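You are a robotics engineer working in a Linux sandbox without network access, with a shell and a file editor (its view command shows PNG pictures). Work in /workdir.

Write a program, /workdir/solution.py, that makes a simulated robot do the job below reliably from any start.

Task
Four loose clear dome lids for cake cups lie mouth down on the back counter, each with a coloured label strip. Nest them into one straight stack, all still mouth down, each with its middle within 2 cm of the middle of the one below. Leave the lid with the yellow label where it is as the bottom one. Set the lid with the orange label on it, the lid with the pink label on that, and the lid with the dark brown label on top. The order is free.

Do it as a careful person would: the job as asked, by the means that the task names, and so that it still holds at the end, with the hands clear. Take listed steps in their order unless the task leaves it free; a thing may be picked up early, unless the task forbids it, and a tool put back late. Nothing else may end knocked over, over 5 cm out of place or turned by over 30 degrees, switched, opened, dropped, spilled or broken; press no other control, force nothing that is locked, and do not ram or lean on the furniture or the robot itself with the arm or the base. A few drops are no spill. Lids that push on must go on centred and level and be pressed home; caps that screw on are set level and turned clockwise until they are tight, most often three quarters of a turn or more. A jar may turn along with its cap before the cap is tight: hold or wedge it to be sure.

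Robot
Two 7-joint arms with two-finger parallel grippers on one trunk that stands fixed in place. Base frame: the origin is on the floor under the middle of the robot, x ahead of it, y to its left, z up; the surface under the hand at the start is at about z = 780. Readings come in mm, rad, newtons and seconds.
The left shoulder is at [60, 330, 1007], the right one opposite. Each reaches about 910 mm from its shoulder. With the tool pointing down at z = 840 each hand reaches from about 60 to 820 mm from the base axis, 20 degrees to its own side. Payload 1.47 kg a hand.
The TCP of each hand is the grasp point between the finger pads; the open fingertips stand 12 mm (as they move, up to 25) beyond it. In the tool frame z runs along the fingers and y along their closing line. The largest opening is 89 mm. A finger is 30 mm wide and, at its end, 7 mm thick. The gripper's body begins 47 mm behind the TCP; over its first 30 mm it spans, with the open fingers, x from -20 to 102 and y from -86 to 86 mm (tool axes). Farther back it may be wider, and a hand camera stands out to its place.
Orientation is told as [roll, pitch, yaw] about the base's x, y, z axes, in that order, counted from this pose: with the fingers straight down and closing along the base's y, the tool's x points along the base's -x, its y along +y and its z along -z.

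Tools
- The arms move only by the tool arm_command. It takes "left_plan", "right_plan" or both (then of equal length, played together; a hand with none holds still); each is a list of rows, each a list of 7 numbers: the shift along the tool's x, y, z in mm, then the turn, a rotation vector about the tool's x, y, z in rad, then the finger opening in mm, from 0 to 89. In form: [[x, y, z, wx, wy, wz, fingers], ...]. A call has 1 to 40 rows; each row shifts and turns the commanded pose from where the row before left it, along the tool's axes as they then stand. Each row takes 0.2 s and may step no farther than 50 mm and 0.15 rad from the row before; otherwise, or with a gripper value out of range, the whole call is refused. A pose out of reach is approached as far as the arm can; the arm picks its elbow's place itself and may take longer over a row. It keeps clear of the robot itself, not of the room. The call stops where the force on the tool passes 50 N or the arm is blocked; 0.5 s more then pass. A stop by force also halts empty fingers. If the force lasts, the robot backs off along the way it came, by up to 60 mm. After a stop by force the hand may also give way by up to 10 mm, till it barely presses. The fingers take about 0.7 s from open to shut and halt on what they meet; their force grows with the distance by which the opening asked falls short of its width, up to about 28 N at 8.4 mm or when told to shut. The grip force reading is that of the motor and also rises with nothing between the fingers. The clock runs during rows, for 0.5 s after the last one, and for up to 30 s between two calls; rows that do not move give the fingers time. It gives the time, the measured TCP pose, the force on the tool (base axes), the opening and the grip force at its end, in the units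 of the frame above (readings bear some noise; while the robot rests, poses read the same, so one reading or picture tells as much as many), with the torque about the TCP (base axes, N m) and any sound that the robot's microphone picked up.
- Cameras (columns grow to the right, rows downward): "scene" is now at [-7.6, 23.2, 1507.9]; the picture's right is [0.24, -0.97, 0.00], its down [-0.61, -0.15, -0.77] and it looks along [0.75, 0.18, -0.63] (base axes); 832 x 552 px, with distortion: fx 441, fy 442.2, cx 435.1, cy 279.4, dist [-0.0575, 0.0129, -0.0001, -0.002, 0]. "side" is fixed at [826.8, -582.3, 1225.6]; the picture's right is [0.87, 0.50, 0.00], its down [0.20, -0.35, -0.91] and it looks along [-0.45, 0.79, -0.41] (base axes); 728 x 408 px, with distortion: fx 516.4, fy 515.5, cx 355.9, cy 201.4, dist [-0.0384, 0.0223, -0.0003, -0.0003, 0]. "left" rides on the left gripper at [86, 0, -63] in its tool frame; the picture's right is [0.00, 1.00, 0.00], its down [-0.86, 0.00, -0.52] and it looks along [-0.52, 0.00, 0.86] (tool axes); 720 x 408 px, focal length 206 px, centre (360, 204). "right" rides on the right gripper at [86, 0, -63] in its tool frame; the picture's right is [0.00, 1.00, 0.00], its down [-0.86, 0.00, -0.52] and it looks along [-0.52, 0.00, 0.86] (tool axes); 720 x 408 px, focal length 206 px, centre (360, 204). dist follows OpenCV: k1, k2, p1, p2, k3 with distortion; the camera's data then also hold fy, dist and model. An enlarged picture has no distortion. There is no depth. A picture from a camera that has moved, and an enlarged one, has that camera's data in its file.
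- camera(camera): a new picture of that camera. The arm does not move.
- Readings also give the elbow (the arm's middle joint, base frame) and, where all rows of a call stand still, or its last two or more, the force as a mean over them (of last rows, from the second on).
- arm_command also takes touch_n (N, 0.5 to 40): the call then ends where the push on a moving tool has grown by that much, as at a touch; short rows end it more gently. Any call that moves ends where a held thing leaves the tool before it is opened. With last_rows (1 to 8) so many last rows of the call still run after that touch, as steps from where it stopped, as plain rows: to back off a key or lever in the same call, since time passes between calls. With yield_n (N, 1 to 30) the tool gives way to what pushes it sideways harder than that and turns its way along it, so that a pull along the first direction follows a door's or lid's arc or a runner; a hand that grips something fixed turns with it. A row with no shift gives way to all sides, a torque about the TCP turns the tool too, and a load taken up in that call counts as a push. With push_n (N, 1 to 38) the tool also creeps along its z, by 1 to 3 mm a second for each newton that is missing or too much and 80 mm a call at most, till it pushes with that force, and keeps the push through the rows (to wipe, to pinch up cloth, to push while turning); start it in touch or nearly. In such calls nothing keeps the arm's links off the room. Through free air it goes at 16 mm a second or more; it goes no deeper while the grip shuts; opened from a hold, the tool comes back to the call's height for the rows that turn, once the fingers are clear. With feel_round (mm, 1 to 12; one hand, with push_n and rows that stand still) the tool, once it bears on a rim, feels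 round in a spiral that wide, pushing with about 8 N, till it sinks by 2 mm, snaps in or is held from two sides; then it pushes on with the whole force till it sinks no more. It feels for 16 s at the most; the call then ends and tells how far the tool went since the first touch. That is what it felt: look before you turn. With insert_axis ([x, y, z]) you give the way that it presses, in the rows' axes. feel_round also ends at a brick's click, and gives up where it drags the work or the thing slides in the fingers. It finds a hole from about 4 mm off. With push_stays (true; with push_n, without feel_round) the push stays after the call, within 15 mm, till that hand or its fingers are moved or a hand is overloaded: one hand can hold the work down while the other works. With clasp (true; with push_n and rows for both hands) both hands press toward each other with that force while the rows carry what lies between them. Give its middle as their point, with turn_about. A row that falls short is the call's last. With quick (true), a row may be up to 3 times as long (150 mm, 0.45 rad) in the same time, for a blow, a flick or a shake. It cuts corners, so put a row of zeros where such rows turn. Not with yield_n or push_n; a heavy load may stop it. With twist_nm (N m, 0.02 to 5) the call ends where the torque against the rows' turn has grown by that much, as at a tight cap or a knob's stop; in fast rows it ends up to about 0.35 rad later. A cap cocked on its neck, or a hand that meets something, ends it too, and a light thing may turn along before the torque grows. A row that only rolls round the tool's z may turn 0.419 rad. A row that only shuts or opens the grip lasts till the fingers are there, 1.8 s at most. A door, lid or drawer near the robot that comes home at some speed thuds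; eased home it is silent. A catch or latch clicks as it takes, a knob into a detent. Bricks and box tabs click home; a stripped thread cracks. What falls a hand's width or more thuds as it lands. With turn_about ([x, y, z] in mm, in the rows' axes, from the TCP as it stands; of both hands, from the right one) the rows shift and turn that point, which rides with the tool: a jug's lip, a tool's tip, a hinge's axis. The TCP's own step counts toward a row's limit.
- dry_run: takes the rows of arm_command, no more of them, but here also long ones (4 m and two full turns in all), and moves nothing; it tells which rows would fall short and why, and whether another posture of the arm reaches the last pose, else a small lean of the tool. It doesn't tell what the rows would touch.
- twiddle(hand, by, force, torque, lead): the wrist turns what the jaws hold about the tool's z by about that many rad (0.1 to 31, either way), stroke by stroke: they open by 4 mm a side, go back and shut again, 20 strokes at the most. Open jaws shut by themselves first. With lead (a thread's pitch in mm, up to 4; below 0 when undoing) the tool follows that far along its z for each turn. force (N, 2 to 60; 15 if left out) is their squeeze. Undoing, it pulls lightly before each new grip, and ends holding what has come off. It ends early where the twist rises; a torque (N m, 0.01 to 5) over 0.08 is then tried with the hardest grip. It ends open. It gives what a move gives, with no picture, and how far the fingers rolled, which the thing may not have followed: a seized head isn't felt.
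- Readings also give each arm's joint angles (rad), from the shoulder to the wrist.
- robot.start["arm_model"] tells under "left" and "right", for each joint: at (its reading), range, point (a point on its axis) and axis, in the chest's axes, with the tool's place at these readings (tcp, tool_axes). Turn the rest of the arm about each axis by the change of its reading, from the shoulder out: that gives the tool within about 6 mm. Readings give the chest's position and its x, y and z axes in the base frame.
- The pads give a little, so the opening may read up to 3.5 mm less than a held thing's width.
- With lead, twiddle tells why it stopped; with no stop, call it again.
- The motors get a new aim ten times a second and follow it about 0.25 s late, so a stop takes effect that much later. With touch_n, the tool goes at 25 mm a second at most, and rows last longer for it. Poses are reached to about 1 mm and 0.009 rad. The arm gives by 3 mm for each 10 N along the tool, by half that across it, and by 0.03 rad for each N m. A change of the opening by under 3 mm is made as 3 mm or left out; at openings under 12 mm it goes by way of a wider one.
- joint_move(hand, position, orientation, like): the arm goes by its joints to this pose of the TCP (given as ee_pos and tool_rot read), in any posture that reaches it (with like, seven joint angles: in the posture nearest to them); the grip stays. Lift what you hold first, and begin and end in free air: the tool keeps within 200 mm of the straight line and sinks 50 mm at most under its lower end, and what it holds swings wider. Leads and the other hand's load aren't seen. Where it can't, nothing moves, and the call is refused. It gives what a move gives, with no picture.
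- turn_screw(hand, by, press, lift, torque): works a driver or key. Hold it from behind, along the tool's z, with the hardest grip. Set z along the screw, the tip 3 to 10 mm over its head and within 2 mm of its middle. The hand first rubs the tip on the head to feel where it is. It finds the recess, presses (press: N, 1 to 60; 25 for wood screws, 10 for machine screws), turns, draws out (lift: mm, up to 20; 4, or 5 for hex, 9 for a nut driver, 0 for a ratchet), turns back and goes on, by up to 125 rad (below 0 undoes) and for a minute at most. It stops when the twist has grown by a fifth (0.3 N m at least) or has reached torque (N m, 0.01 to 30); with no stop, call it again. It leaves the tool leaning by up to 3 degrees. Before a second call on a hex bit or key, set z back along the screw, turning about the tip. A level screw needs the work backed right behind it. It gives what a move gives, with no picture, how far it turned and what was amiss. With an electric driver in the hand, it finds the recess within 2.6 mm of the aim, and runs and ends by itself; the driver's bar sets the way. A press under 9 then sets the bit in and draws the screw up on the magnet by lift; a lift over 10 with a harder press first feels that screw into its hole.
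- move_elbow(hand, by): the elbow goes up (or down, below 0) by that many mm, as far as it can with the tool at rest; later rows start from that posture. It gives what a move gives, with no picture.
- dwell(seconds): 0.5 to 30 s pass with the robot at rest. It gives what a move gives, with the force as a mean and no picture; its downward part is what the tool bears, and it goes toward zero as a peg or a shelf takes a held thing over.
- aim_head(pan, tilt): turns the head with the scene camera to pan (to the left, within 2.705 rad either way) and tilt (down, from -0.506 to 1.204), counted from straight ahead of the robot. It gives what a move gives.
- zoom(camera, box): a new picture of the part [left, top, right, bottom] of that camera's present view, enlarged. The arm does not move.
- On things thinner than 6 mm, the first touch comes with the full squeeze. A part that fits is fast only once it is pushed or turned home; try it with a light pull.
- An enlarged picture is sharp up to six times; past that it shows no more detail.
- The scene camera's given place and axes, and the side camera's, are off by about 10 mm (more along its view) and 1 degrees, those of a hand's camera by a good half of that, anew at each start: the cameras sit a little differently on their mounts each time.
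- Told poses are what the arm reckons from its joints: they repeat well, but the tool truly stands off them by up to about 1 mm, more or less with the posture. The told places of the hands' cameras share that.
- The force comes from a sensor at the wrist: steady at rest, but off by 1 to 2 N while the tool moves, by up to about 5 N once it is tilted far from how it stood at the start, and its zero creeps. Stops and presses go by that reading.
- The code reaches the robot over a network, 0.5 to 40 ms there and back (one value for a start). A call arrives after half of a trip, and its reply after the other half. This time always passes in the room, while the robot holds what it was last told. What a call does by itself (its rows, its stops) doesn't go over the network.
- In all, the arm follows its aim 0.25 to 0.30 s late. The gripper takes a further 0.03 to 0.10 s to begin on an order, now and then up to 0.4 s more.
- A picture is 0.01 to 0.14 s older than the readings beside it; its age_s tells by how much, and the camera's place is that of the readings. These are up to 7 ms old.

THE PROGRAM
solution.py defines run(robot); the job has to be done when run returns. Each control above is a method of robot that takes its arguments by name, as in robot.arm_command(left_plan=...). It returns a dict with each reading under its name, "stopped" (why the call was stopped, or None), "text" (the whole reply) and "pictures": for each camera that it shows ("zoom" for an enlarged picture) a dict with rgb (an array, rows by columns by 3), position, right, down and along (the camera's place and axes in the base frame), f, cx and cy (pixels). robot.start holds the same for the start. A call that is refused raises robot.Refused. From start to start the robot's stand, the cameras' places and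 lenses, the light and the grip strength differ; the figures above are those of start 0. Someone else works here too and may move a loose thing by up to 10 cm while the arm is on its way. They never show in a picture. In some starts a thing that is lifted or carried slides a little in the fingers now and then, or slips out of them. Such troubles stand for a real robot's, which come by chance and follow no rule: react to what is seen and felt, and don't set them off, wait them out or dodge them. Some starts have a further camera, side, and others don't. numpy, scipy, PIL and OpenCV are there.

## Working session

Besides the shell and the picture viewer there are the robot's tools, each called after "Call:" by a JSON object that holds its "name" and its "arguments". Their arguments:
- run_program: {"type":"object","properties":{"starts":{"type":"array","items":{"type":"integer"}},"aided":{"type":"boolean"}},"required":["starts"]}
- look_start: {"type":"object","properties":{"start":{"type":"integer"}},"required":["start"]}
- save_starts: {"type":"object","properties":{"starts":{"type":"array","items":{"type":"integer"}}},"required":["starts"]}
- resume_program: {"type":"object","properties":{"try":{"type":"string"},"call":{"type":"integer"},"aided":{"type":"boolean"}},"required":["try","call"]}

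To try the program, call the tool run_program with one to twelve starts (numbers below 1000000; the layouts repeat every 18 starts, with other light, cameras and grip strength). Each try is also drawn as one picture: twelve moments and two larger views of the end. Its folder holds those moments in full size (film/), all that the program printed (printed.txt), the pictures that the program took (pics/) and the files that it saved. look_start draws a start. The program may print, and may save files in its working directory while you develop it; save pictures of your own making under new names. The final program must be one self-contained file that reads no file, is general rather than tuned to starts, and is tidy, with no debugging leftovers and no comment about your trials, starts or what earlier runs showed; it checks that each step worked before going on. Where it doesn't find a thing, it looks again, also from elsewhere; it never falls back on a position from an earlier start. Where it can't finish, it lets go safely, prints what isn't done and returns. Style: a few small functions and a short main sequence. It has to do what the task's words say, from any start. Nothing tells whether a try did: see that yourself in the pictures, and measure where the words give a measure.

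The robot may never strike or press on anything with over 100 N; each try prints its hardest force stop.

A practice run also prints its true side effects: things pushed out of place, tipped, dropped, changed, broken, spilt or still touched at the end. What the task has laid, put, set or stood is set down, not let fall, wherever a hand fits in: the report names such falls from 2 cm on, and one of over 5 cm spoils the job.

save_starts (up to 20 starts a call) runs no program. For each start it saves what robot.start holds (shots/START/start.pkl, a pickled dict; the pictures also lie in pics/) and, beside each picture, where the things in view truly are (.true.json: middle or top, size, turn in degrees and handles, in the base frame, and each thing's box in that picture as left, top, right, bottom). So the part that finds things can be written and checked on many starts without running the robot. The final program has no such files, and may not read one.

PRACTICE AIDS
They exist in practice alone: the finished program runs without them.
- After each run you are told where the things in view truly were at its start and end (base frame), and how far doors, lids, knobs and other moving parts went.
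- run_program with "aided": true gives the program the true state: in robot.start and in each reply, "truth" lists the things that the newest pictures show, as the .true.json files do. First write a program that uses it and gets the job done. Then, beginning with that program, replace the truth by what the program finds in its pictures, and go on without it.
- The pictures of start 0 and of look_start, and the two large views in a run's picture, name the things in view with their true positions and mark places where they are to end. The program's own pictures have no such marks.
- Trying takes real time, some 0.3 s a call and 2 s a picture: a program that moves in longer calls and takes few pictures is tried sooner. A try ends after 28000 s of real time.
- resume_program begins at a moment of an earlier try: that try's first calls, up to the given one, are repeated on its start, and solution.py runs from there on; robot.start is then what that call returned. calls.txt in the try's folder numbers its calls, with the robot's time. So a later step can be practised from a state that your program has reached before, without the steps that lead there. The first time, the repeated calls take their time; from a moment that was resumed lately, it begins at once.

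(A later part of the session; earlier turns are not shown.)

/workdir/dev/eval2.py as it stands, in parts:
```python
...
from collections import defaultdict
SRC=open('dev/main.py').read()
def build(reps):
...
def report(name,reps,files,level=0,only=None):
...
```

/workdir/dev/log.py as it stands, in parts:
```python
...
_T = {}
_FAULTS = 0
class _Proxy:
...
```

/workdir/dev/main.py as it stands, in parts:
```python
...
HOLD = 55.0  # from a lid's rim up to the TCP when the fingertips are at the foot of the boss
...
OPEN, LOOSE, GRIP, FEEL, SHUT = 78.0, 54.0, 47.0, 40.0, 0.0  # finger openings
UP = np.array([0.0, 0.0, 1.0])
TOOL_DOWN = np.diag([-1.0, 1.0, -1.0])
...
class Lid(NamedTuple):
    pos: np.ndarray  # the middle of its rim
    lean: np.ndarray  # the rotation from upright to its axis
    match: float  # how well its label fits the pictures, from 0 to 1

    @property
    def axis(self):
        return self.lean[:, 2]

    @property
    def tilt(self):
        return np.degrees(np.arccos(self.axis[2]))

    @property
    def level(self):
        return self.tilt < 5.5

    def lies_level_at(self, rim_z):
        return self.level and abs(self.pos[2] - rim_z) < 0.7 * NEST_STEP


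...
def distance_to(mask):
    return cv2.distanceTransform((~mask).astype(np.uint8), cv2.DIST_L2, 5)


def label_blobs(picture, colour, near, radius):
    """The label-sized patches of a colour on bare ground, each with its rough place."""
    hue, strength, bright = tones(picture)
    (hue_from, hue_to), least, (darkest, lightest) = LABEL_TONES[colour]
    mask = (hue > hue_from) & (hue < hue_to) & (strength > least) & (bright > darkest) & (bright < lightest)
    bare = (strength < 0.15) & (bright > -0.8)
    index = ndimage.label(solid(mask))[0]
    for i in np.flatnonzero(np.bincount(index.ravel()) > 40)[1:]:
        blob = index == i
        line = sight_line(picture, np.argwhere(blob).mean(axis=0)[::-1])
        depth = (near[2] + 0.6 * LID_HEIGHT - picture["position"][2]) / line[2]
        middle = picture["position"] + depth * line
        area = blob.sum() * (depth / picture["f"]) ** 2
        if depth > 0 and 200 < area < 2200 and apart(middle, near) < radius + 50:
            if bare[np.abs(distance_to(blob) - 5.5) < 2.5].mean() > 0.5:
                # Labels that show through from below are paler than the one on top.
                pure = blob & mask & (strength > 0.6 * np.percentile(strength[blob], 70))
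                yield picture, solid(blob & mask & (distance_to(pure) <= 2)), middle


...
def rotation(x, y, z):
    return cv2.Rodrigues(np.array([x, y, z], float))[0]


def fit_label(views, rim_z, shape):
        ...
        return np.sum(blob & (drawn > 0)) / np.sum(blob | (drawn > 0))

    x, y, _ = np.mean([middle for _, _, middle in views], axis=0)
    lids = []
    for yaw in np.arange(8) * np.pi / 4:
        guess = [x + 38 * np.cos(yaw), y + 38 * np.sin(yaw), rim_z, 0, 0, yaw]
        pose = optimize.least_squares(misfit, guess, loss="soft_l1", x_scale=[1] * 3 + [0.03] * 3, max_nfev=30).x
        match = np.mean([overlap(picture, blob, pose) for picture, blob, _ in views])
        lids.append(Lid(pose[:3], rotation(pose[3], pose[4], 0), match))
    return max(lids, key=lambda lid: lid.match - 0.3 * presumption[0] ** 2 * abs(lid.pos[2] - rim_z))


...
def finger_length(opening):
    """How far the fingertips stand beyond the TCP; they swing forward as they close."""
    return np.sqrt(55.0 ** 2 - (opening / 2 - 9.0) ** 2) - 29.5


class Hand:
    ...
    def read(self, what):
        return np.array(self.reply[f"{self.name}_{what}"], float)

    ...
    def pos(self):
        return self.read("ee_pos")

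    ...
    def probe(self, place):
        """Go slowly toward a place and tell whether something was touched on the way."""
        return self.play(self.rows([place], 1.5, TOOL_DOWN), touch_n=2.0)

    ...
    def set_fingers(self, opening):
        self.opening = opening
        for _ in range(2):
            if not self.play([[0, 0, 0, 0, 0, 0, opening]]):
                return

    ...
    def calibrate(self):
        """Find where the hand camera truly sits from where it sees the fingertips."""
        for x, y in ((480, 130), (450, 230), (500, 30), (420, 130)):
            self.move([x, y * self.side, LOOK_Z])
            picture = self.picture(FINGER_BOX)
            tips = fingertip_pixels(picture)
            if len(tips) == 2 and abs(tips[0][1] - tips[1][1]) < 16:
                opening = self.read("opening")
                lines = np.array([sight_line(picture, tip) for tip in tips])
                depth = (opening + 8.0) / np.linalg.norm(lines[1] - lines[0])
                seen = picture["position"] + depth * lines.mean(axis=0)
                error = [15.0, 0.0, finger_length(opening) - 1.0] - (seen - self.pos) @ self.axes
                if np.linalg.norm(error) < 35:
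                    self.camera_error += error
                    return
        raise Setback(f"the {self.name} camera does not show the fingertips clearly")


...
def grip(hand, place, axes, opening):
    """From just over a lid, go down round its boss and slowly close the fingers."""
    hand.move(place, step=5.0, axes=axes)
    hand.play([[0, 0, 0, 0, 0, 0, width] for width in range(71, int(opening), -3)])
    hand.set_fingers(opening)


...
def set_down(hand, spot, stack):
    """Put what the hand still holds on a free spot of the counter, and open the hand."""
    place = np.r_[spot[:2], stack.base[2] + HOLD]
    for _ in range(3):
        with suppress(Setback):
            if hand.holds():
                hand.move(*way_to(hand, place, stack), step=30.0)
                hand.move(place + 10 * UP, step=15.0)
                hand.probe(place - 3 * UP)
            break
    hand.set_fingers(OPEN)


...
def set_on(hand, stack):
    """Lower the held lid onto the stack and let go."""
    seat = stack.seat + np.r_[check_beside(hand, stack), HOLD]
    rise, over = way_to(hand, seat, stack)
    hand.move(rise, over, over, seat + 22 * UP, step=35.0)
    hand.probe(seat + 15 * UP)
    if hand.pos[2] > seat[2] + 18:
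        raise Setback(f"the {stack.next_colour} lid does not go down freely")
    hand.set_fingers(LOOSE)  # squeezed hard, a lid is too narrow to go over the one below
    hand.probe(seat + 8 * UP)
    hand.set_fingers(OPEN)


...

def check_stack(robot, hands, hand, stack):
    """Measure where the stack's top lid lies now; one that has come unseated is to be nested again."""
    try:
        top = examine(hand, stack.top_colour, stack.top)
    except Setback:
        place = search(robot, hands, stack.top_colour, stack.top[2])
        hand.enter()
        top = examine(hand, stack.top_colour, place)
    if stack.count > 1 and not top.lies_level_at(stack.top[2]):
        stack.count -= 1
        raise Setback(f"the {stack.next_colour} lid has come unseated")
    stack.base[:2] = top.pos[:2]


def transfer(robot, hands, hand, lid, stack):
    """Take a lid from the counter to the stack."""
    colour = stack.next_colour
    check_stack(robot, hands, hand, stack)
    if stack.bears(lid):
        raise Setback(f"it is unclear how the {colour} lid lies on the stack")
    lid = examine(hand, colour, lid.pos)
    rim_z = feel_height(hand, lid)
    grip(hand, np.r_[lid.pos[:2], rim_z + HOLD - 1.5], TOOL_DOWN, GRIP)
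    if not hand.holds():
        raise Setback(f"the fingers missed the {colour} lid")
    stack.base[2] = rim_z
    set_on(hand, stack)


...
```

Call:
{"name": "run_program", "arguments": {"starts": [0], "aided": true}}

```text
start 0: the program ran to its end; ended at 45 s after 71 calls; force stops 0; side effects: none; picture: runs/034_start0/film.png
truly, at the start (base frame, mm): carrot dome lid middle [538.0, 284.0, 798.0], turned -88.0 degrees; confetti dome lid middle [546.0, 84.0, 798.0], turned -88.0 degrees; strawberries and cream dome lid middle [553.0, -116.0, 798.0], turned -88.0 degrees; smores dome lid middle [692.0, 190.0, 798.0], turned -88.0 degrees; top back counter drawer middle [624.0, 418.0, 674.0], slid to 0.0 (shut 0.0, open 475.0)
truly, at the end (base frame, mm): carrot dome lid middle [538.0, 284.0, 798.0], turned -88.0 degrees; confetti dome lid middle [546.0, 84.0, 798.0], turned -88.0 degrees; strawberries and cream dome lid middle [553.0, -116.0, 798.0], turned -88.0 degrees; smores dome lid middle [692.0, 190.0, 798.0], turned -88.0 degrees; top back counter drawer middle [624.0, 418.0, 674.0], slid to 0.0 (shut 0.0, open 475.0); teacher gift box middle [766.0, -489.0, 842.0], turned -88.0 degrees
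truly, parts that move: top back counter drawer slides from 0 (shut) to 475 (open) mm: 0 at the start, 0 to 0 on the way, 0 at the end; upper middle back counter drawer slides from 0 (shut) to 475 (open) mm: 0 at the start, 0 to 0 on the way, 0 at the end; left gift cupboard door turns from 0 (shut) to 94 (open) degrees: 0 at the start, 0 to 0 on the way, 0 at the end
 row is in reach
    near: every row is in reach
    +y: every row is in reach
    -y: every row is in reach
left 480,-30 q[ 0.7  0.4 -0.   1.8  0.   0.9 -2.4]
    yaw+: every row is in reach
    yaw-: every row is in reach
    away: every row is in reach
    near: every row is in reach
    +y: every row is in reach
    -y: every row is in reach
left 560,-10 q[ 0.7  0.5 -0.1  1.6  0.   1.  -2.6]
    yaw+: every row is in reach
    yaw-: every row is in reach
    away: every row is in reach
    near: every row is in reach
    +y: every row is in reach
    -y: every row is in reach
left 714,150 q[ 0.3  0.8 -0.1  1.1  0.1  1.2 -2.9]
    yaw+: every row is in reach
    yaw-: left hand would fall short: row 6 (row 6: joint 7 at its end (1 is at the shoulder); short by 1.0 mm and 0.052 rad; another posture of the arm reaches the last pose)
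    away: left hand would fall short: row 3, 4, 5 (row 3: the arm is stretched; short by 4.0 mm and 0.105 rad; no clear posture reaches the last pose from here; it does with the tool turned by [0.0, -0.524, 0.0] rad about the base axes)
    near: every row is in reach
    +y: every row is in reach
    -y: left hand would fall short: row 5 (row 5: the arm is stretched; short by 3.0 mm and 0.07 rad; no clear posture reaches the last pose from here; it does with the tool turned by [0.0, -0.209, -0.14] rad about the base axes)
right 480,-260 q[ 0.5  0.  -0.3  2.3 -0.   0.8 -3. ]
    yaw+: every row is in reach
    yaw-: every row is in reach
    away: every row is in reach
    near: every row is in reach
    +y: every row is in reach
    -y: every row is in reach
right 480,0 q[ 0.7  0.3 -0.1  1.9  0.   0.9 -2.5]
    yaw+: every row is in reach
    yaw-: every row is in reach
    away: every row is in reach
    near: every row is in reach
    +y: every row is in reach
    -y: every row is in reach
right 560,90 q[ 0.7  0.7 -0.   1.3  0.   1.1 -2.5]
    yaw+: every row is in reach
    yaw-: every row is in reach
    away: right hand would fall short: row 4, 5 (row 4: the arm is stretched; short by 3.0 mm and 0.087 rad; no clear posture reaches the last pose from here; it does with the tool turned by [0.454, 0.0, -0.244] rad about the base axes)
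    near: every row is in reach
    +y: right hand would fall short: row 4, 5 (row 4: the arm is stretched; short by 4.0 mm and 0.105 rad; no clear posture reaches the last pose from here; it does with the tool turned by [0.524, 0.0, 0.0] rad about the base axes)
    -y: every row is in reach
```

```bash
cd /workdir; cat > /tmp/e.py <<'E'
import sys; sys.path.insert(0,'dev')
from eval2 import *
files=sorted(glob.glob('runs/033*/finds.pkl'))+['runs/023_start3/finds.pkl','runs/023_start5/finds.pkl']
report('dil 1',[('distance_to(pure) <= 2','distance_to(pure) <= 1')],files)
E
python3 /tmp/e.py; python3 - <<'E'
s=open('dev/main.py').read()
def rep(a,b):
    global s
    assert s.count(a)==1,(s.count(a),a)
    s=s.replace(a,b)
rep('''    match: float  #''','''    yaw: float  # its turn about that axis
    match: float  #''')
rep("rotation(pose[3], pose[4], 0), match))","rotation(pose[3], pose[4], 0), pose[5], match))")
rep("finger_length(opening) - 1.0]","finger_length(opening) - 2.5]")
rep('''    """Measure where the stack's top lid lies now; one that has come unseated is to be nested again."""''','''    """The stack's top lid as it lies now. One that has come unseated is to be nested again."""''')
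rep('''    stack.base[:2] = top.pos[:2]
''','''    stack.base[:2] = top.pos[:2]
    return top
''')
rep('''    """Take a lid from the counter to the stack."""''','''    """Take a lid from the counter to the stack, turning it like the lid below."""''')
rep('''    check_stack(robot, hands, hand, stack)
    if stack.bears''','''    top = check_stack(robot, hands, hand, stack)
    if stack.bears''')
rep('''    grip(hand, np.r_[lid.pos[:2], rim_z + HOLD - 1.5], TOOL_DOWN, GRIP)
''','''    turn = np.clip((lid.yaw - top.yaw + np.pi) % (2 * np.pi) - np.pi, -0.6, 0.6)
    grip(hand, np.r_[lid.pos[:2], rim_z + HOLD - 1.5], rotation(0, 0, turn) @ TOOL_DOWN, GRIP)
''')
rep('''                hand.probe(place - 3 * UP)
''','''                hand.probe(place - 3 * UP)
                hand.set_fingers(LOOSE)
''')
rep("seat + 22 * UP","seat + 25 * UP")
open('dev/main.py','w').write(s)
E
sed -i 's/^_FAULTS = 0/_FAULTS = 1/' dev/log.py; cat dev/main.py dev/log.py > solution.py; python3 -c "import solution"
```

```text
== dil 1 missed 2 of 293 ['search start68:24', 'search start68:32']
  held brown up        n 12 mean [ 0.8 -0.5 -1.4 -0.2] sd [ 0.5  0.8  0.7  0.5] max [ 1.6  2.5  2.6  0.9] m>=0.92
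  held orange up       n 14 mean [ 1.1 -0.7 -1.7 -0.4] sd [ 0.6  0.7  0.9  0.5] max [ 2.1  1.9  3.7  0.9] m>=0.91
  held pink up         n 13 mean [-0.5  0.7  0.4 -0.4] sd [ 1.4  1.4  1.1  0.5] max [ 3.9  4.8  2.4  1.0] m>=0.94
  search brown lone    n 12 mean [ 2.4 -4.7 -1.5  0.0] sd [ 12.0   8.4   2.0   0.0] max [ 24.8  20.1   5.6   0.0] m>=0.80
  search orange lone   n 14 mean [ 4.3 -3.3 -0.2  0.0] sd [ 12.7   9.0   1.6   0.0] max [ 23.4  18.6   4.1   0.0] m>=0.85
  search pink lone     n 14 mean [ 0.9 -7.9 -1.1  0.0] sd [ 8.6  8.4  4.4  0.0] max [ 14.6  23.5  15.7   0.1] m>=0.78
  search yellow lone   n 12 mean [ 1.2 -5.1  0.4  0.0] sd [ 10.2   7.6   2.2   0.0] max [ 17.8  20.6   4.8   0.0] m>=0.84
  side orange up       n 12 mean [-0.6 -1.6 -0.1  0.1] sd [ 1.4  1.4  1.5  0.1] max [ 4.2  4.9  2.6  0.2] m>=0.73
  side pink up         n 12 mean [-0.6  2.7  0.5  0.1] sd [ 1.4  1.2  0.9  0.3] max [ 3.3  4.9  2.0  0.8] m>=0.91
  side yellow lone     n 14 mean [ 0.5 -0.0 -0.4  0.1] sd [ 1.3  1.3  1.2  0.1] max [ 2.2  3.3  3.0  0.3] m>=0.89
  two brown lone       n 24 mean [ 0.6 -0.2 -1.2  0.6] sd [ 0.7  0.9  1.2  0.2] max [ 1.6  1.7  3.6  1.1] m>=0.94
  two brown up         n 12 mean [ 0.2  0.2 -3.6  2.3] sd [ 0.7  0.8  0.7  0.7] max [ 1.3  1.5  4.9  3.2] m>=0.88
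  two orange lone      n 30 mean [ 0.9 -0.2 -1.1  0.6] sd [ 0.7  0.8  0.8  0.3] max [ 1.9  2.6  2.2  1.8] m>=0.93
  two orange up        n 27 mean [ 0.2  0.0 -2.7  1.5] sd [ 1.1  1.0  0.9  0.8] max [ 3.6  2.5  4.9  3.8] m>=0.94
  two pink lone        n 29 mean [-0.1  0.4 -0.9  1.1] sd [ 1.4  1.5  1.0  0.5] max [ 3.6  4.1  2.8  2.2] m>=0.95
  two pink up          n 25 mean [-0.0 -0.1 -2.0  1.6] sd [ 1.2  0.9  0.8  0.7] max [ 3.9  1.9  4.4  3.2] m>=0.90
  two yellow lone      n 15 mean [ 0.6  0.2 -1.0  1.0] sd [ 0.9  0.9  0.6  0.4] max [ 1.8  2.2  2.2  1.9] m>=0.95
```

Call:
{"name": "run_program", "arguments": {"starts": [18,19,20,21,22,23,25,27,33,35], "aided": true}}

```text
start 18: the program ran to its end; ended at 146 s after 122 calls; force stops 0; side effects: none; picture: runs/035_start18/film.png
truly, at the start (base frame, mm): carrot dome lid middle [538.0, 284.0, 798.0], turned -88.0 degrees; confetti dome lid middle [546.0, 84.0, 798.0], turned -88.0 degrees; strawberries and cream dome lid middle [553.0, -116.0, 798.0], turned -88.0 degrees; smores dome lid middle [692.0, 190.0, 798.0], turned -88.0 degrees
truly, at the end (base frame, mm): carrot dome lid middle [546.0, 82.0, 813.0], turned -87.0 degrees; confetti dome lid middle [546.0, 84.0, 798.0], turned -88.0 degrees; strawberries and cream dome lid middle [574.0, 50.0, 826.0], turned -108.0 degrees; smores dome lid middle [692.0, 190.0, 798.0], turned -88.0 degrees; dotted jumbo gift mug middle [904.0, 46.0, 948.0], turned -98.0 degrees; dotted jumbo gift mug middle [923.0, -207.0, 948.0], turned -68.0 degrees; dotted jumbo gift mug middle [888.0, 286.0, 948.0], turned -123.0 degrees; teacher gift box middle [766.0, -489.0, 842.0], turned -88.0 degrees
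truly, parts that move: top back counter drawer slides from 0 (shut) to 475 (open) mm: 0 at the start, 0 to 0 on the way, 0 at the end; upper middle back counter drawer slides from 0 (shut) to 475 (open) mm: 0 at the start, 0 to 0 on the way, 0 at the end; lower middle back counter drawer slides from 0 (shut) to 475 (open) mm: 0 at the start, 0 to 0 on the way, 0 at the end; left gift cupboard door turns from 0 (shut) to 94 (open) degrees: 0 at the start, 0 to 0 on the way, 0 at the end
> set_on / Setback: FAULT d10 dir-67 -> rel[ 0 -7 16] tilt9 / > set_on / Setback: FAULT d60 dir-78 -> rel[ 28 -34  28] tilt34 / > lift_off / Setback: the left hand's move ended early: out of reach / Setback: the left hand's move ended early: out of reach / Setback: the left hand's move ended early: out of reach / > lift_off / Setback: the left hand's move ended early: out of reach / Setback: the left hand's move ended early: out of reach / Setback: the left hand's move ended early: out of reach / > lift_off / Setback: the left hand's move ended early: out of reach / Setback: the left hand's move ended early: out of reach / Setback: the left hand's move ended early: out of reach / > lift_off / Setback: the left hand's move ended early: out of reach / Not nested: pink, brown.

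start 19: the program ran to its end; ended at 915 s after 744 calls; force stops 0; side effects: none; picture: runs/035_start19/film.png
truly, at the start (base frame, mm): carrot dome lid middle [477.0, 222.0, 798.0], turned -85.0 degrees; confetti dome lid middle [492.0, 23.0, 798.0], turned -85.0 degrees; strawberries and cream dome lid middle [508.0, -176.0, 798.0], turned -85.0 degrees; smores dome lid middle [634.0, 134.0, 798.0], turned -85.0 degrees; top back counter drawer middle [556.0, 360.0, 674.0], slid to 0.0 (shut 0.0, open 475.0); dotted jumbo gift mug middle [826.0, 240.0, 948.0], turned -120.0 degrees; dotted jumbo gift mug middle [828.0, 405.0, 948.0], turned -70.0 degrees
truly, at the end (base frame, mm): carrot dome lid middle [493.0, 20.0, 812.0], turned -85.0 degrees; confetti dome lid middle [493.0, 20.0, 798.0], turned -85.0 degrees; strawberries and cream dome lid middle [493.0, 20.0, 825.0], turned -85.0 degrees; smores dome lid middle [518.0, 49.0, 832.0], turned -69.0 degrees; top back counter drawer middle [556.0, 360.0, 674.0], slid to 0.0 (shut 0.0, open 475.0); teacher gift box middle [738.0, -541.0, 842.0], turned -85.0 degrees; wide gift box middle [534.0, 773.0, 945.0], turned -81.0 degrees; dotted jumbo gift mug middle [828.0, 405.0, 948.0], turned -70.0 degrees
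truly, parts that move: top back counter drawer slides from 0 (shut) to 475 (open) mm: 0 at the start, 0 to 0 on the way, 0 at the end; upper middle back counter drawer slides from 0 (shut) to 475 (open) mm: 0 at the start, 0 to 0 on the way, 0 at the end; lower middle back counter drawer slides from 0 (shut) to 475 (open) mm: 0 at the start, 0 to 0 on the way, 0 at the end; left gift cupboard door turns from 0 (shut) to 94 (open) degrees: 0 at the start, 0 to 0 on the way, 0 at the end
> set_on / Setback: FAULT d6 dir116 -> rel[ 0  1 15] tilt1 / > set_on / Setback: the right hand's move ended early: out of reach / > set_on / Setback: the right  row 6 (right hand): the held thing left the tool; the commanded pose i / > set_on / > set_on / Setback: FAULT d25 dir85 -> rel[29 33 34] tilt44 / Setback: the brown lid is not where it was / > lift_off / > lift_off / > lift_off / > lift_off / > lift_off / > lift_off / Setback: the brown lid does not settle on the stack / > lift_off / > lift_off / > lift_off / > lift_off / > lift_off / > lift_off / Setback: the brown lid does not settle on the stack / > lift_off / > lift_off / > lift_off / > lift_off / > lift_off / > lift_off / Setback: the brown lid does not settle on the stack / > lift_off / > lift_off / > lift_off / > lift_off / > lift_off / > lift_off / Setback: the brown lid does not settle on the stack / > lift_off / > lift_off / > lift_off / > lift_off / > lift_off / > lift_off / Setback: the brown lid does not settle on the stack / > lift_off / > lift_off / > lift_off / > lift_off / > lift_off / > lift_off / Setback: the brown lid does not settle on the stack / > lift_off / > lift_off / > lift_off / > lift_off / > lift_off / > lift_off / Setback: the brown lid does not settle on the stack / Not nested: brown.

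start 20: the program ran to its end; ended at 210 s after 180 calls; force stops 0; side effects: none; picture: runs/035_start20/film.png
truly, at the start (base frame, mm): carrot dome lid middle [506.0, 225.0, 798.0], turned -87.0 degrees; confetti dome lid middle [516.0, 26.0, 798.0], turned -87.0 degrees; strawberries and cream dome lid middle [525.0, -174.0, 798.0], turned -87.0 degrees; smores dome lid middle [661.0, 133.0, 798.0], turned -87.0 degrees; dotted jumbo gift mug middle [855.0, 232.0, 948.0], turned -122.0 degrees; top back counter drawer middle [590.0, 360.0, 674.0], slid to 0.0 (shut 0.0, open 475.0)
truly, at the end (base frame, mm): carrot dome lid middle [516.0, 26.0, 812.0], turned -87.0 degrees; confetti dome lid middle [516.0, 26.0, 798.0], turned -87.0 degrees; strawberries and cream dome lid middle [518.0, -7.0, 826.0], turned -86.0 degrees; smores dome lid middle [661.0, 133.0, 798.0], turned -87.0 degrees; dotted jumbo gift mug middle [874.0, -8.0, 948.0], turned -97.0 degrees; dotted jumbo gift mug middle [896.0, -261.0, 948.0], turned -67.0 degrees; teacher gift box middle [744.0, -545.0, 842.0], turned -87.0 degrees
truly, parts that move: top back counter drawer slides from 0 (shut) to 475 (open) mm: 0 at the start, 0 to 0 on the way, 0 at the end; upper middle back counter drawer slides from 0 (shut) to 475 (open) mm: 0 at the start, 0 to 0 on the way, 0 at the end; lower middle back counter drawer slides from 0 (shut) to 475 (open) mm: 0 at the start, 0 to 0 on the way, 0 at the end; left gift cupboard door turns from 0 (shut) to 94 (open) degrees: 0 at the start, 0 to 0 on the way, 0 at the end
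> set_on / Setback: FAULT d60 dir86 -> rel[ 7 50 21] tilt24 / > lift_off / > set_on / > set_on / Setback: FAULT d25 dir-73 -> rel[  2 -33  28] tilt34 / > lift_off / Setback: the left hand's move ended early: out of reach / Setback: the left hand's move ended early: out of reach / Setback: the left hand's move ended early: out of reach / > lift_off / Setback: the left hand's move ended early: out of reach / Setback: the left hand's move ended early: out of reach / > lift_off / Setback: the left hand's move ended early: out of reach / Setback: the left hand's move ended early: out of reach / Setback: the left hand's move ended early: out of reach / > lift_off / Setback: the left hand's move ended early: out of reach / Setback: the left hand's move ended early: out of reach / Not nested: pink, brown.

start 21: the program ran to its end; ended at 252 s after 225 calls; force stops 0; side effects: none; picture: runs/035_start21/film.png
truly, at the start (base frame, mm): carrot dome lid middle [565.0, 259.0, 798.0], turned -91.0 degrees; confetti dome lid middle [563.0, 59.0, 798.0], turned -91.0 degrees; strawberries and cream dome lid middle [561.0, -141.0, 798.0], turned -91.0 degrees; smores dome lid middle [714.0, 157.0, 798.0], turned -91.0 degrees
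truly, at the end (base frame, mm): carrot dome lid middle [562.0, 59.0, 812.0], turned -91.0 degrees; confetti dome lid middle [562.0, 59.0, 798.0], turned -91.0 degrees; strawberries and cream dome lid middle [562.0, 59.0, 825.0], turned -91.0 degrees; smores dome lid middle [562.0, 59.0, 839.0], turned -91.0 degrees; teacher gift box middle [757.0, -524.0, 842.0], turned -91.0 degrees; top back counter drawer middle [656.0, 389.0, 674.0], slid to 0.0 (shut 0.0, open 475.0)
truly, parts that move: top back counter drawer slides from 0 (shut) to 475 (open) mm: 0 at the start, 0 to 0 on the way, 0 at the end; upper middle back counter drawer slides from 0 (shut) to 475 (open) mm: 0 at the start, 0 to 0 on the way, 0 at the end; lower middle back counter drawer slides from 0 (shut) to 475 (open) mm: 0 at the start, 0 to 0 on the way, 0 at the end; left gift cupboard door turns from 0 (shut) to 94 (open) degrees: 0 at the start, 0 to 0 on the way, 0 at the end
> set_on / Setback: FAULT d60 dir72 -> rel[18 56 20] tilt24 / > lift_off / > set_on / > set_on / Setback: FAULT d80 dir-83 -> rel[  17 -113    0] tilt0 / > set_on / > set_on / Setback: FAULT d100 dir112 -> rel[-39  96   0] tilt0 / > set_on / Done: the lids are nested.

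start 22: the program ran to its end; ended at 290 s after 247 calls; force stops 0; side effects: none; picture: runs/035_start22/film.png
truly, at the start (base frame, mm): carrot dome lid middle [460.0, 219.0, 798.0], turned -85.0 degrees; confetti dome lid middle [477.0, 20.0, 798.0], turned -85.0 degrees; strawberries and cream dome lid middle [493.0, -180.0, 798.0], turned -85.0 degrees; smores dome lid middle [618.0, 132.0, 798.0], turned -85.0 degrees; top back counter drawer middle [540.0, 357.0, 674.0], slid to 0.0 (shut 0.0, open 475.0); dotted jumbo gift mug middle [809.0, 238.0, 948.0], turned -120.0 degrees
truly, at the end (base frame, mm): carrot dome lid middle [487.0, 19.0, 812.0], turned -85.0 degrees; confetti dome lid middle [487.0, 19.0, 798.0], turned -85.0 degrees; strawberries and cream dome lid middle [487.0, 19.0, 825.0], turned -85.0 degrees; smores dome lid middle [487.0, 19.0, 839.0], turned -85.0 degrees; top back counter drawer middle [540.0, 357.0, 674.0], slid to 0.0 (shut 0.0, open 475.0); teacher gift box middle [723.0, -543.0, 842.0], turned -85.0 degrees; wide gift box middle [515.0, 770.0, 945.0], turned -81.0 degrees; dotted jumbo gift mug middle [811.0, 403.0, 948.0], turned -70.0 degrees
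truly, parts that move: top back counter drawer slides from 0 (shut) to 475 (open) mm: 0 at the start, 0 to 0 on the way, 0 at the end; upper middle back counter drawer slides from 0 (shut) to 475 (open) mm: 0 at the start, 0 to 0 on the way, 0 at the end; lower middle back counter drawer slides from 0 (shut) to 475 (open) mm: 0 at the start, 0 to 0 on the way, 0 at the end; left gift cupboard door turns from 0 (shut) to 94 (open) degrees: 0 at the start, 0 to 0 on the way, 0 at the end
> set_on / Setback: FAULT d60 dir68 -> rel[ 3 37 21] tilt24 / > lift_off / > set_on / > set_on / Setback: FAULT d25 dir-103 -> rel[-18 -22  28] tilt33 / > lift_off / > lift_off / > set_on / > set_on / Setback: FAULT d6 dir-71 -> rel[ 0 -7 43] tilt9 / > straighten / Done: the lids are nested.

start 23: the program ran to its end; ended at 424 s after 378 calls; force stops 0; side effects: cup smores/cap was dropped, not set down; picture: runs/035_start23/film.png
truly, at the start (base frame, mm): carrot dome lid middle [546.0, 216.0, 798.0], turned -90.0 degrees; confetti dome lid middle [544.0, 16.0, 798.0], turned -90.0 degrees; strawberries and cream dome lid middle [543.0, -184.0, 798.0], turned -90.0 degrees; smores dome lid middle [695.0, 116.0, 798.0], turned -90.0 degrees
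truly, at the end (base frame, mm): carrot dome lid middle [543.0, 20.0, 812.0], turned -88.0 degrees; confetti dome lid middle [543.0, 19.0, 798.0], turned -89.0 degrees; strawberries and cream dome lid middle [543.0, 20.0, 826.0], turned -88.0 degrees; smores dome lid middle [465.0, 145.0, 798.0], turned 142.0 degrees; top back counter drawer middle [637.0, 347.0, 674.0], slid to 0.0 (shut 0.0, open 475.0); teacher gift box middle [741.0, -566.0, 842.0], turned -90.0 degrees
truly, parts that move: top back counter drawer slides from 0 (shut) to 475 (open) mm: 0 at the start, 0 to 0 on the way, 0 at the end; upper middle back counter drawer slides from 0 (shut) to 475 (open) mm: 0 at the start, 0 to 0 on the way, 0 at the end; lower middle back counter drawer slides from 0 (shut) to 475 (open) mm: 0 at the start, 0 to 0 on the way, 0 at the end; left gift cupboard door turns from 0 (shut) to 94 (open) degrees: 0 at the start, 0 to 0 on the way, 0 at the end
> set_on / Setback: FAULT d25 dir88 -> rel[-5 10 17] tilt14 / > straighten / > set_on / Setback: FAULT d16 dir29 -> rel[13 10 31] tilt22 / Setback: the pink lid is not where it was / > lift_off / > lift_off / > set_on / > set_on / Setback: FAULT d25 dir95 -> rel[-79 127   4] tilt174 / Setback: the brown lid is not where it was / Setback: the brown lid is not where it was / Setback: the brown lid is not where it was / Setback: the brown lid is not where it was / Setback: the brown lid is not where it was / Setback: the brown lid is not where it was / Setback: the brown lid is not where it was / Setback: the brown lid is not where it was / Not nested: brown.

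start 25: the program ran to its end; ended at 431 s after 363 calls; force stops 0; side effects: none; picture: runs/035_start25/film.png
truly, at the start (base frame, mm): carrot dome lid middle [472.0, 223.0, 798.0], turned -85.0 degrees; confetti dome lid middle [491.0, 23.0, 798.0], turned -85.0 degrees; strawberries and cream dome lid middle [510.0, -176.0, 798.0], turned -85.0 degrees; smores dome lid middle [631.0, 137.0, 798.0], turned -85.0 degrees; top back counter drawer middle [550.0, 361.0, 674.0], slid to 0.0 (shut 0.0, open 475.0); dotted jumbo gift mug middle [821.0, 245.0, 948.0], turned -120.0 degrees; dotted jumbo gift mug middle [821.0, 411.0, 948.0], turned -70.0 degrees; dotted jumbo gift mug middle [851.0, 6.0, 948.0], turned -95.0 degrees
truly, at the end (base frame, mm): carrot dome lid middle [491.0, 23.0, 812.0], turned -85.0 degrees; confetti dome lid middle [491.0, 23.0, 798.0], turned -85.0 degrees; strawberries and cream dome lid middle [465.0, -4.0, 825.0], turned -62.0 degrees; smores dome lid middle [631.0, 137.0, 798.0], turned -85.0 degrees; top back counter drawer middle [550.0, 361.0, 674.0], slid to 0.0 (shut 0.0, open 475.0); teacher gift box middle [744.0, -537.0, 842.0], turned -85.0 degrees; wide gift box middle [521.0, 774.0, 945.0], turned -81.0 degrees; dotted jumbo gift mug middle [821.0, 411.0, 948.0], turned -70.0 degrees
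truly, parts that move: top back counter drawer slides from 0 (shut) to 475 (open) mm: 0 at the start, 0 to 0 on the way, 0 at the end; upper middle back counter drawer slides from 0 (shut) to 475 (open) mm: 0 at the start, 0 to 0 on the way, 0 at the end; lower middle back counter drawer slides from 0 (shut) to 475 (open) mm: 0 at the start, 0 to 0 on the way, 0 at the end; left gift cupboard door turns from 0 (shut) to 94 (open) degrees: 0 at the start, 0 to 0 on the way, 0 at the end
> set_on / Setback: FAULT d25 dir96 -> rel[ 0  1 15] tilt1 / > set_on / Setback: FAULT d60 dir-98 -> rel[-26 -27  27] tilt36 / Setback: the pink lid is not where it was / Setback: the pink lid is not where it was / Setback: the pink lid is not where it was / Setback: the pink lid is not where it was / Setback: the pink lid is not where it was / Setback: the pink lid is not where it was / Setback: the pink lid is not where it was / Setback: the pink lid is not where it was / Setback: the pink lid is not where it was / Setback: the pink lid is not where it was / Not nested: pink, brown.

start 27: the program ran to its end; ended at 286 s after 250 calls; force stops 0; side effects: none; picture: runs/035_start27/film.png
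truly, at the start (base frame, mm): carrot dome lid middle [491.0, 185.0, 798.0], turned -90.0 degrees; confetti dome lid middle [490.0, -15.0, 798.0], turned -90.0 degrees; strawberries and cream dome lid middle [489.0, -215.0, 798.0], turned -90.0 degrees; smores dome lid middle [640.0, 84.0, 798.0], turned -90.0 degrees; dotted jumbo gift mug middle [855.0, -322.0, 948.0], turned -70.0 degrees; dotted jumbo gift mug middle [851.0, -516.0, 948.0], turned -80.0 degrees; teacher gift box middle [687.0, -598.0, 842.0], turned -90.0 degrees; dotted jumbo gift mug middle [846.0, -68.0, 948.0], turned -100.0 degrees; dotted jumbo gift mug middle [840.0, 173.0, 948.0], turned -125.0 degrees; top back counter drawer middle [582.0, 315.0, 674.0], slid to 0.0 (shut 0.0, open 475.0)
truly, at the end (base frame, mm): carrot dome lid middle [488.0, -3.0, 812.0], turned -88.0 degrees; confetti dome lid middle [488.0, -3.0, 798.0], turned -88.0 degrees; strawberries and cream dome lid middle [488.0, -3.0, 825.0], turned -88.0 degrees; smores dome lid middle [488.0, -3.0, 839.0], turned -88.0 degrees; top back counter drawer middle [582.0, 315.0, 674.0], slid to 0.0 (shut 0.0, open 475.0); teacher gift box middle [687.0, -598.0, 842.0], turned -90.0 degrees; wide gift box middle [593.0, 729.0, 945.0], turned -86.0 degrees
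truly, parts that move: top back counter drawer slides from 0 (shut) to 475 (open) mm: 0 at the start, 0 to 0 on the way, 0 at the end; upper middle back counter drawer slides from 0 (shut) to 475 (open) mm: 0 at the start, 0 to 0 on the way, 0 at the end; lower middle back counter drawer slides from 0 (shut) to 475 (open) mm: 0 at the start, 0 to 0 on the way, 0 at the end; left gift cupboard door turns from 0 (shut) to 94 (open) degrees: 0 at the start, 0 to 0 on the way, 0 at the end
> set_on / Setback: FAULT d40 dir80 -> rel[11 11 17] tilt19 / > lift_off / Setback: the left  row 3 (left hand): the held thing left the tool; the commanded pose is  / > straighten / > set_on / Setback: FAULT d25 dir-69 -> rel[ 10 -25  26] tilt35 / > lift_off / > set_on / > set_on / Setback: FAULT d6 dir245 -> rel[ 0 -2 42] tilt3 / Setback: the brown lid is not where it was / Setback: the brown lid is not where it was / Setback: the brown lid is not where it was / Done: the lids are nested.

start 33: the program ran to its end; ended at 245 s after 207 calls; force stops 0; side effects: none; picture: runs/035_start33/film.png
truly, at the start (base frame, mm): carrot dome lid middle [564.0, 161.0, 798.0], turned -97.0 degrees; confetti dome lid middle [540.0, -37.0, 798.0], turned -97.0 degrees; strawberries and cream dome lid middle [517.0, -236.0, 798.0], turned -97.0 degrees; smores dome lid middle [701.0, 44.0, 798.0], turned -97.0 degrees
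truly, at the end (base frame, mm): carrot dome lid middle [542.0, -35.0, 812.0], turned -98.0 degrees; confetti dome lid middle [542.0, -35.0, 798.0], turned -98.0 degrees; strawberries and cream dome lid middle [542.0, -35.0, 825.0], turned -98.0 degrees; smores dome lid middle [541.0, -36.0, 839.0], turned -98.0 degrees; teacher gift box middle [672.0, -638.0, 842.0], turned -97.0 degrees
truly, parts that move: top back counter drawer slides from 0 (shut) to 475 (open) mm: 0 at the start, 0 to 0 on the way, 0 at the end; upper middle back counter drawer slides from 0 (shut) to 475 (open) mm: 0 at the start, 0 to 0 on the way, 0 at the end; lower middle back counter drawer slides from 0 (shut) to 475 (open) mm: 0 at the start, 0 to 0 on the way, 0 at the end; left gift cupboard door turns from 0 (shut) to 94 (open) degrees: 0 at the start, 0 to 0 on the way, 0 at the end
> set_on / Setback: FAULT d16 dir223 -> rel[-12 -17  19] tilt23 / > lift_off / > lift_off / > set_on / > set_on / Setback: FAULT d80 dir-92 -> rel[  -6 -112    1] tilt0 / > set_on / > set_on / Setback: FAULT d10 dir-85 -> rel[-1 -7 43] tilt9 / Done: the lids are nested.

start 35: the program ran to its end; ended at 369 s after 345 calls; force stops 0; side effects: none; picture: runs/035_start35/film.png
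truly, at the start (base frame, mm): carrot dome lid middle [511.0, 302.0, 798.0], turned -84.0 degrees; confetti dome lid middle [533.0, 103.0, 798.0], turned -84.0 degrees; strawberries and cream dome lid middle [555.0, -95.0, 798.0], turned -84.0 degrees; smores dome lid middle [671.0, 219.0, 798.0], turned -84.0 degrees
truly, at the end (base frame, mm): carrot dome lid middle [533.0, 102.0, 812.0], turned -83.0 degrees; confetti dome lid middle [533.0, 102.0, 798.0], turned -83.0 degrees; strawberries and cream dome lid middle [533.0, 102.0, 825.0], turned -83.0 degrees; smores dome lid middle [511.0, 71.0, 832.0], turned -80.0 degrees; top back counter drawer middle [587.0, 442.0, 674.0], slid to 0.0 (shut 0.0, open 475.0); teacher gift box middle [796.0, -453.0, 842.0], turned -84.0 degrees
truly, parts that move: top back counter drawer slides from 0 (shut) to 475 (open) mm: 0 at the start, 0 to 0 on the way, 0 at the end; upper middle back counter drawer slides from 0 (shut) to 475 (open) mm: 0 at the start, 0 to 0 on the way, 0 at the end; lower middle back counter drawer slides from 0 (shut) to 475 (open) mm: 0 at the start, 0 to 0 on the way, 0 at the end; left gift cupboard door turns from 0 (shut) to 94 (open) degrees: 0 at the start, 0 to 0 on the way, 0 at the end
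> set_on / Setback: FAULT d100 dir81 -> rel[ 13 115   0] tilt0 / > set_on / > set_on / Setback: FAULT d60 dir-92 -> rel[ -4 -39  28] tilt35 / > lift_off / Setback: the left  row 3 (left hand): the held thing left the tool; the commanded pose is  / > lift_off / > set_on / > set_on / Setback: FAULT d16 dir237 -> rel[-22 -31  34] tilt46 / Setback: the brown lid is not where it was / Setback: the brown lid is not where it was / Setback: the brown lid is not where it was / Setback: the brown lid is not where it was / Setback: the brown lid is not where it was / Setback: the brown lid is not where it was / Setback: the brown lid is not where it was / Setback: the brown lid is not where it was / Not nested: brown.
```

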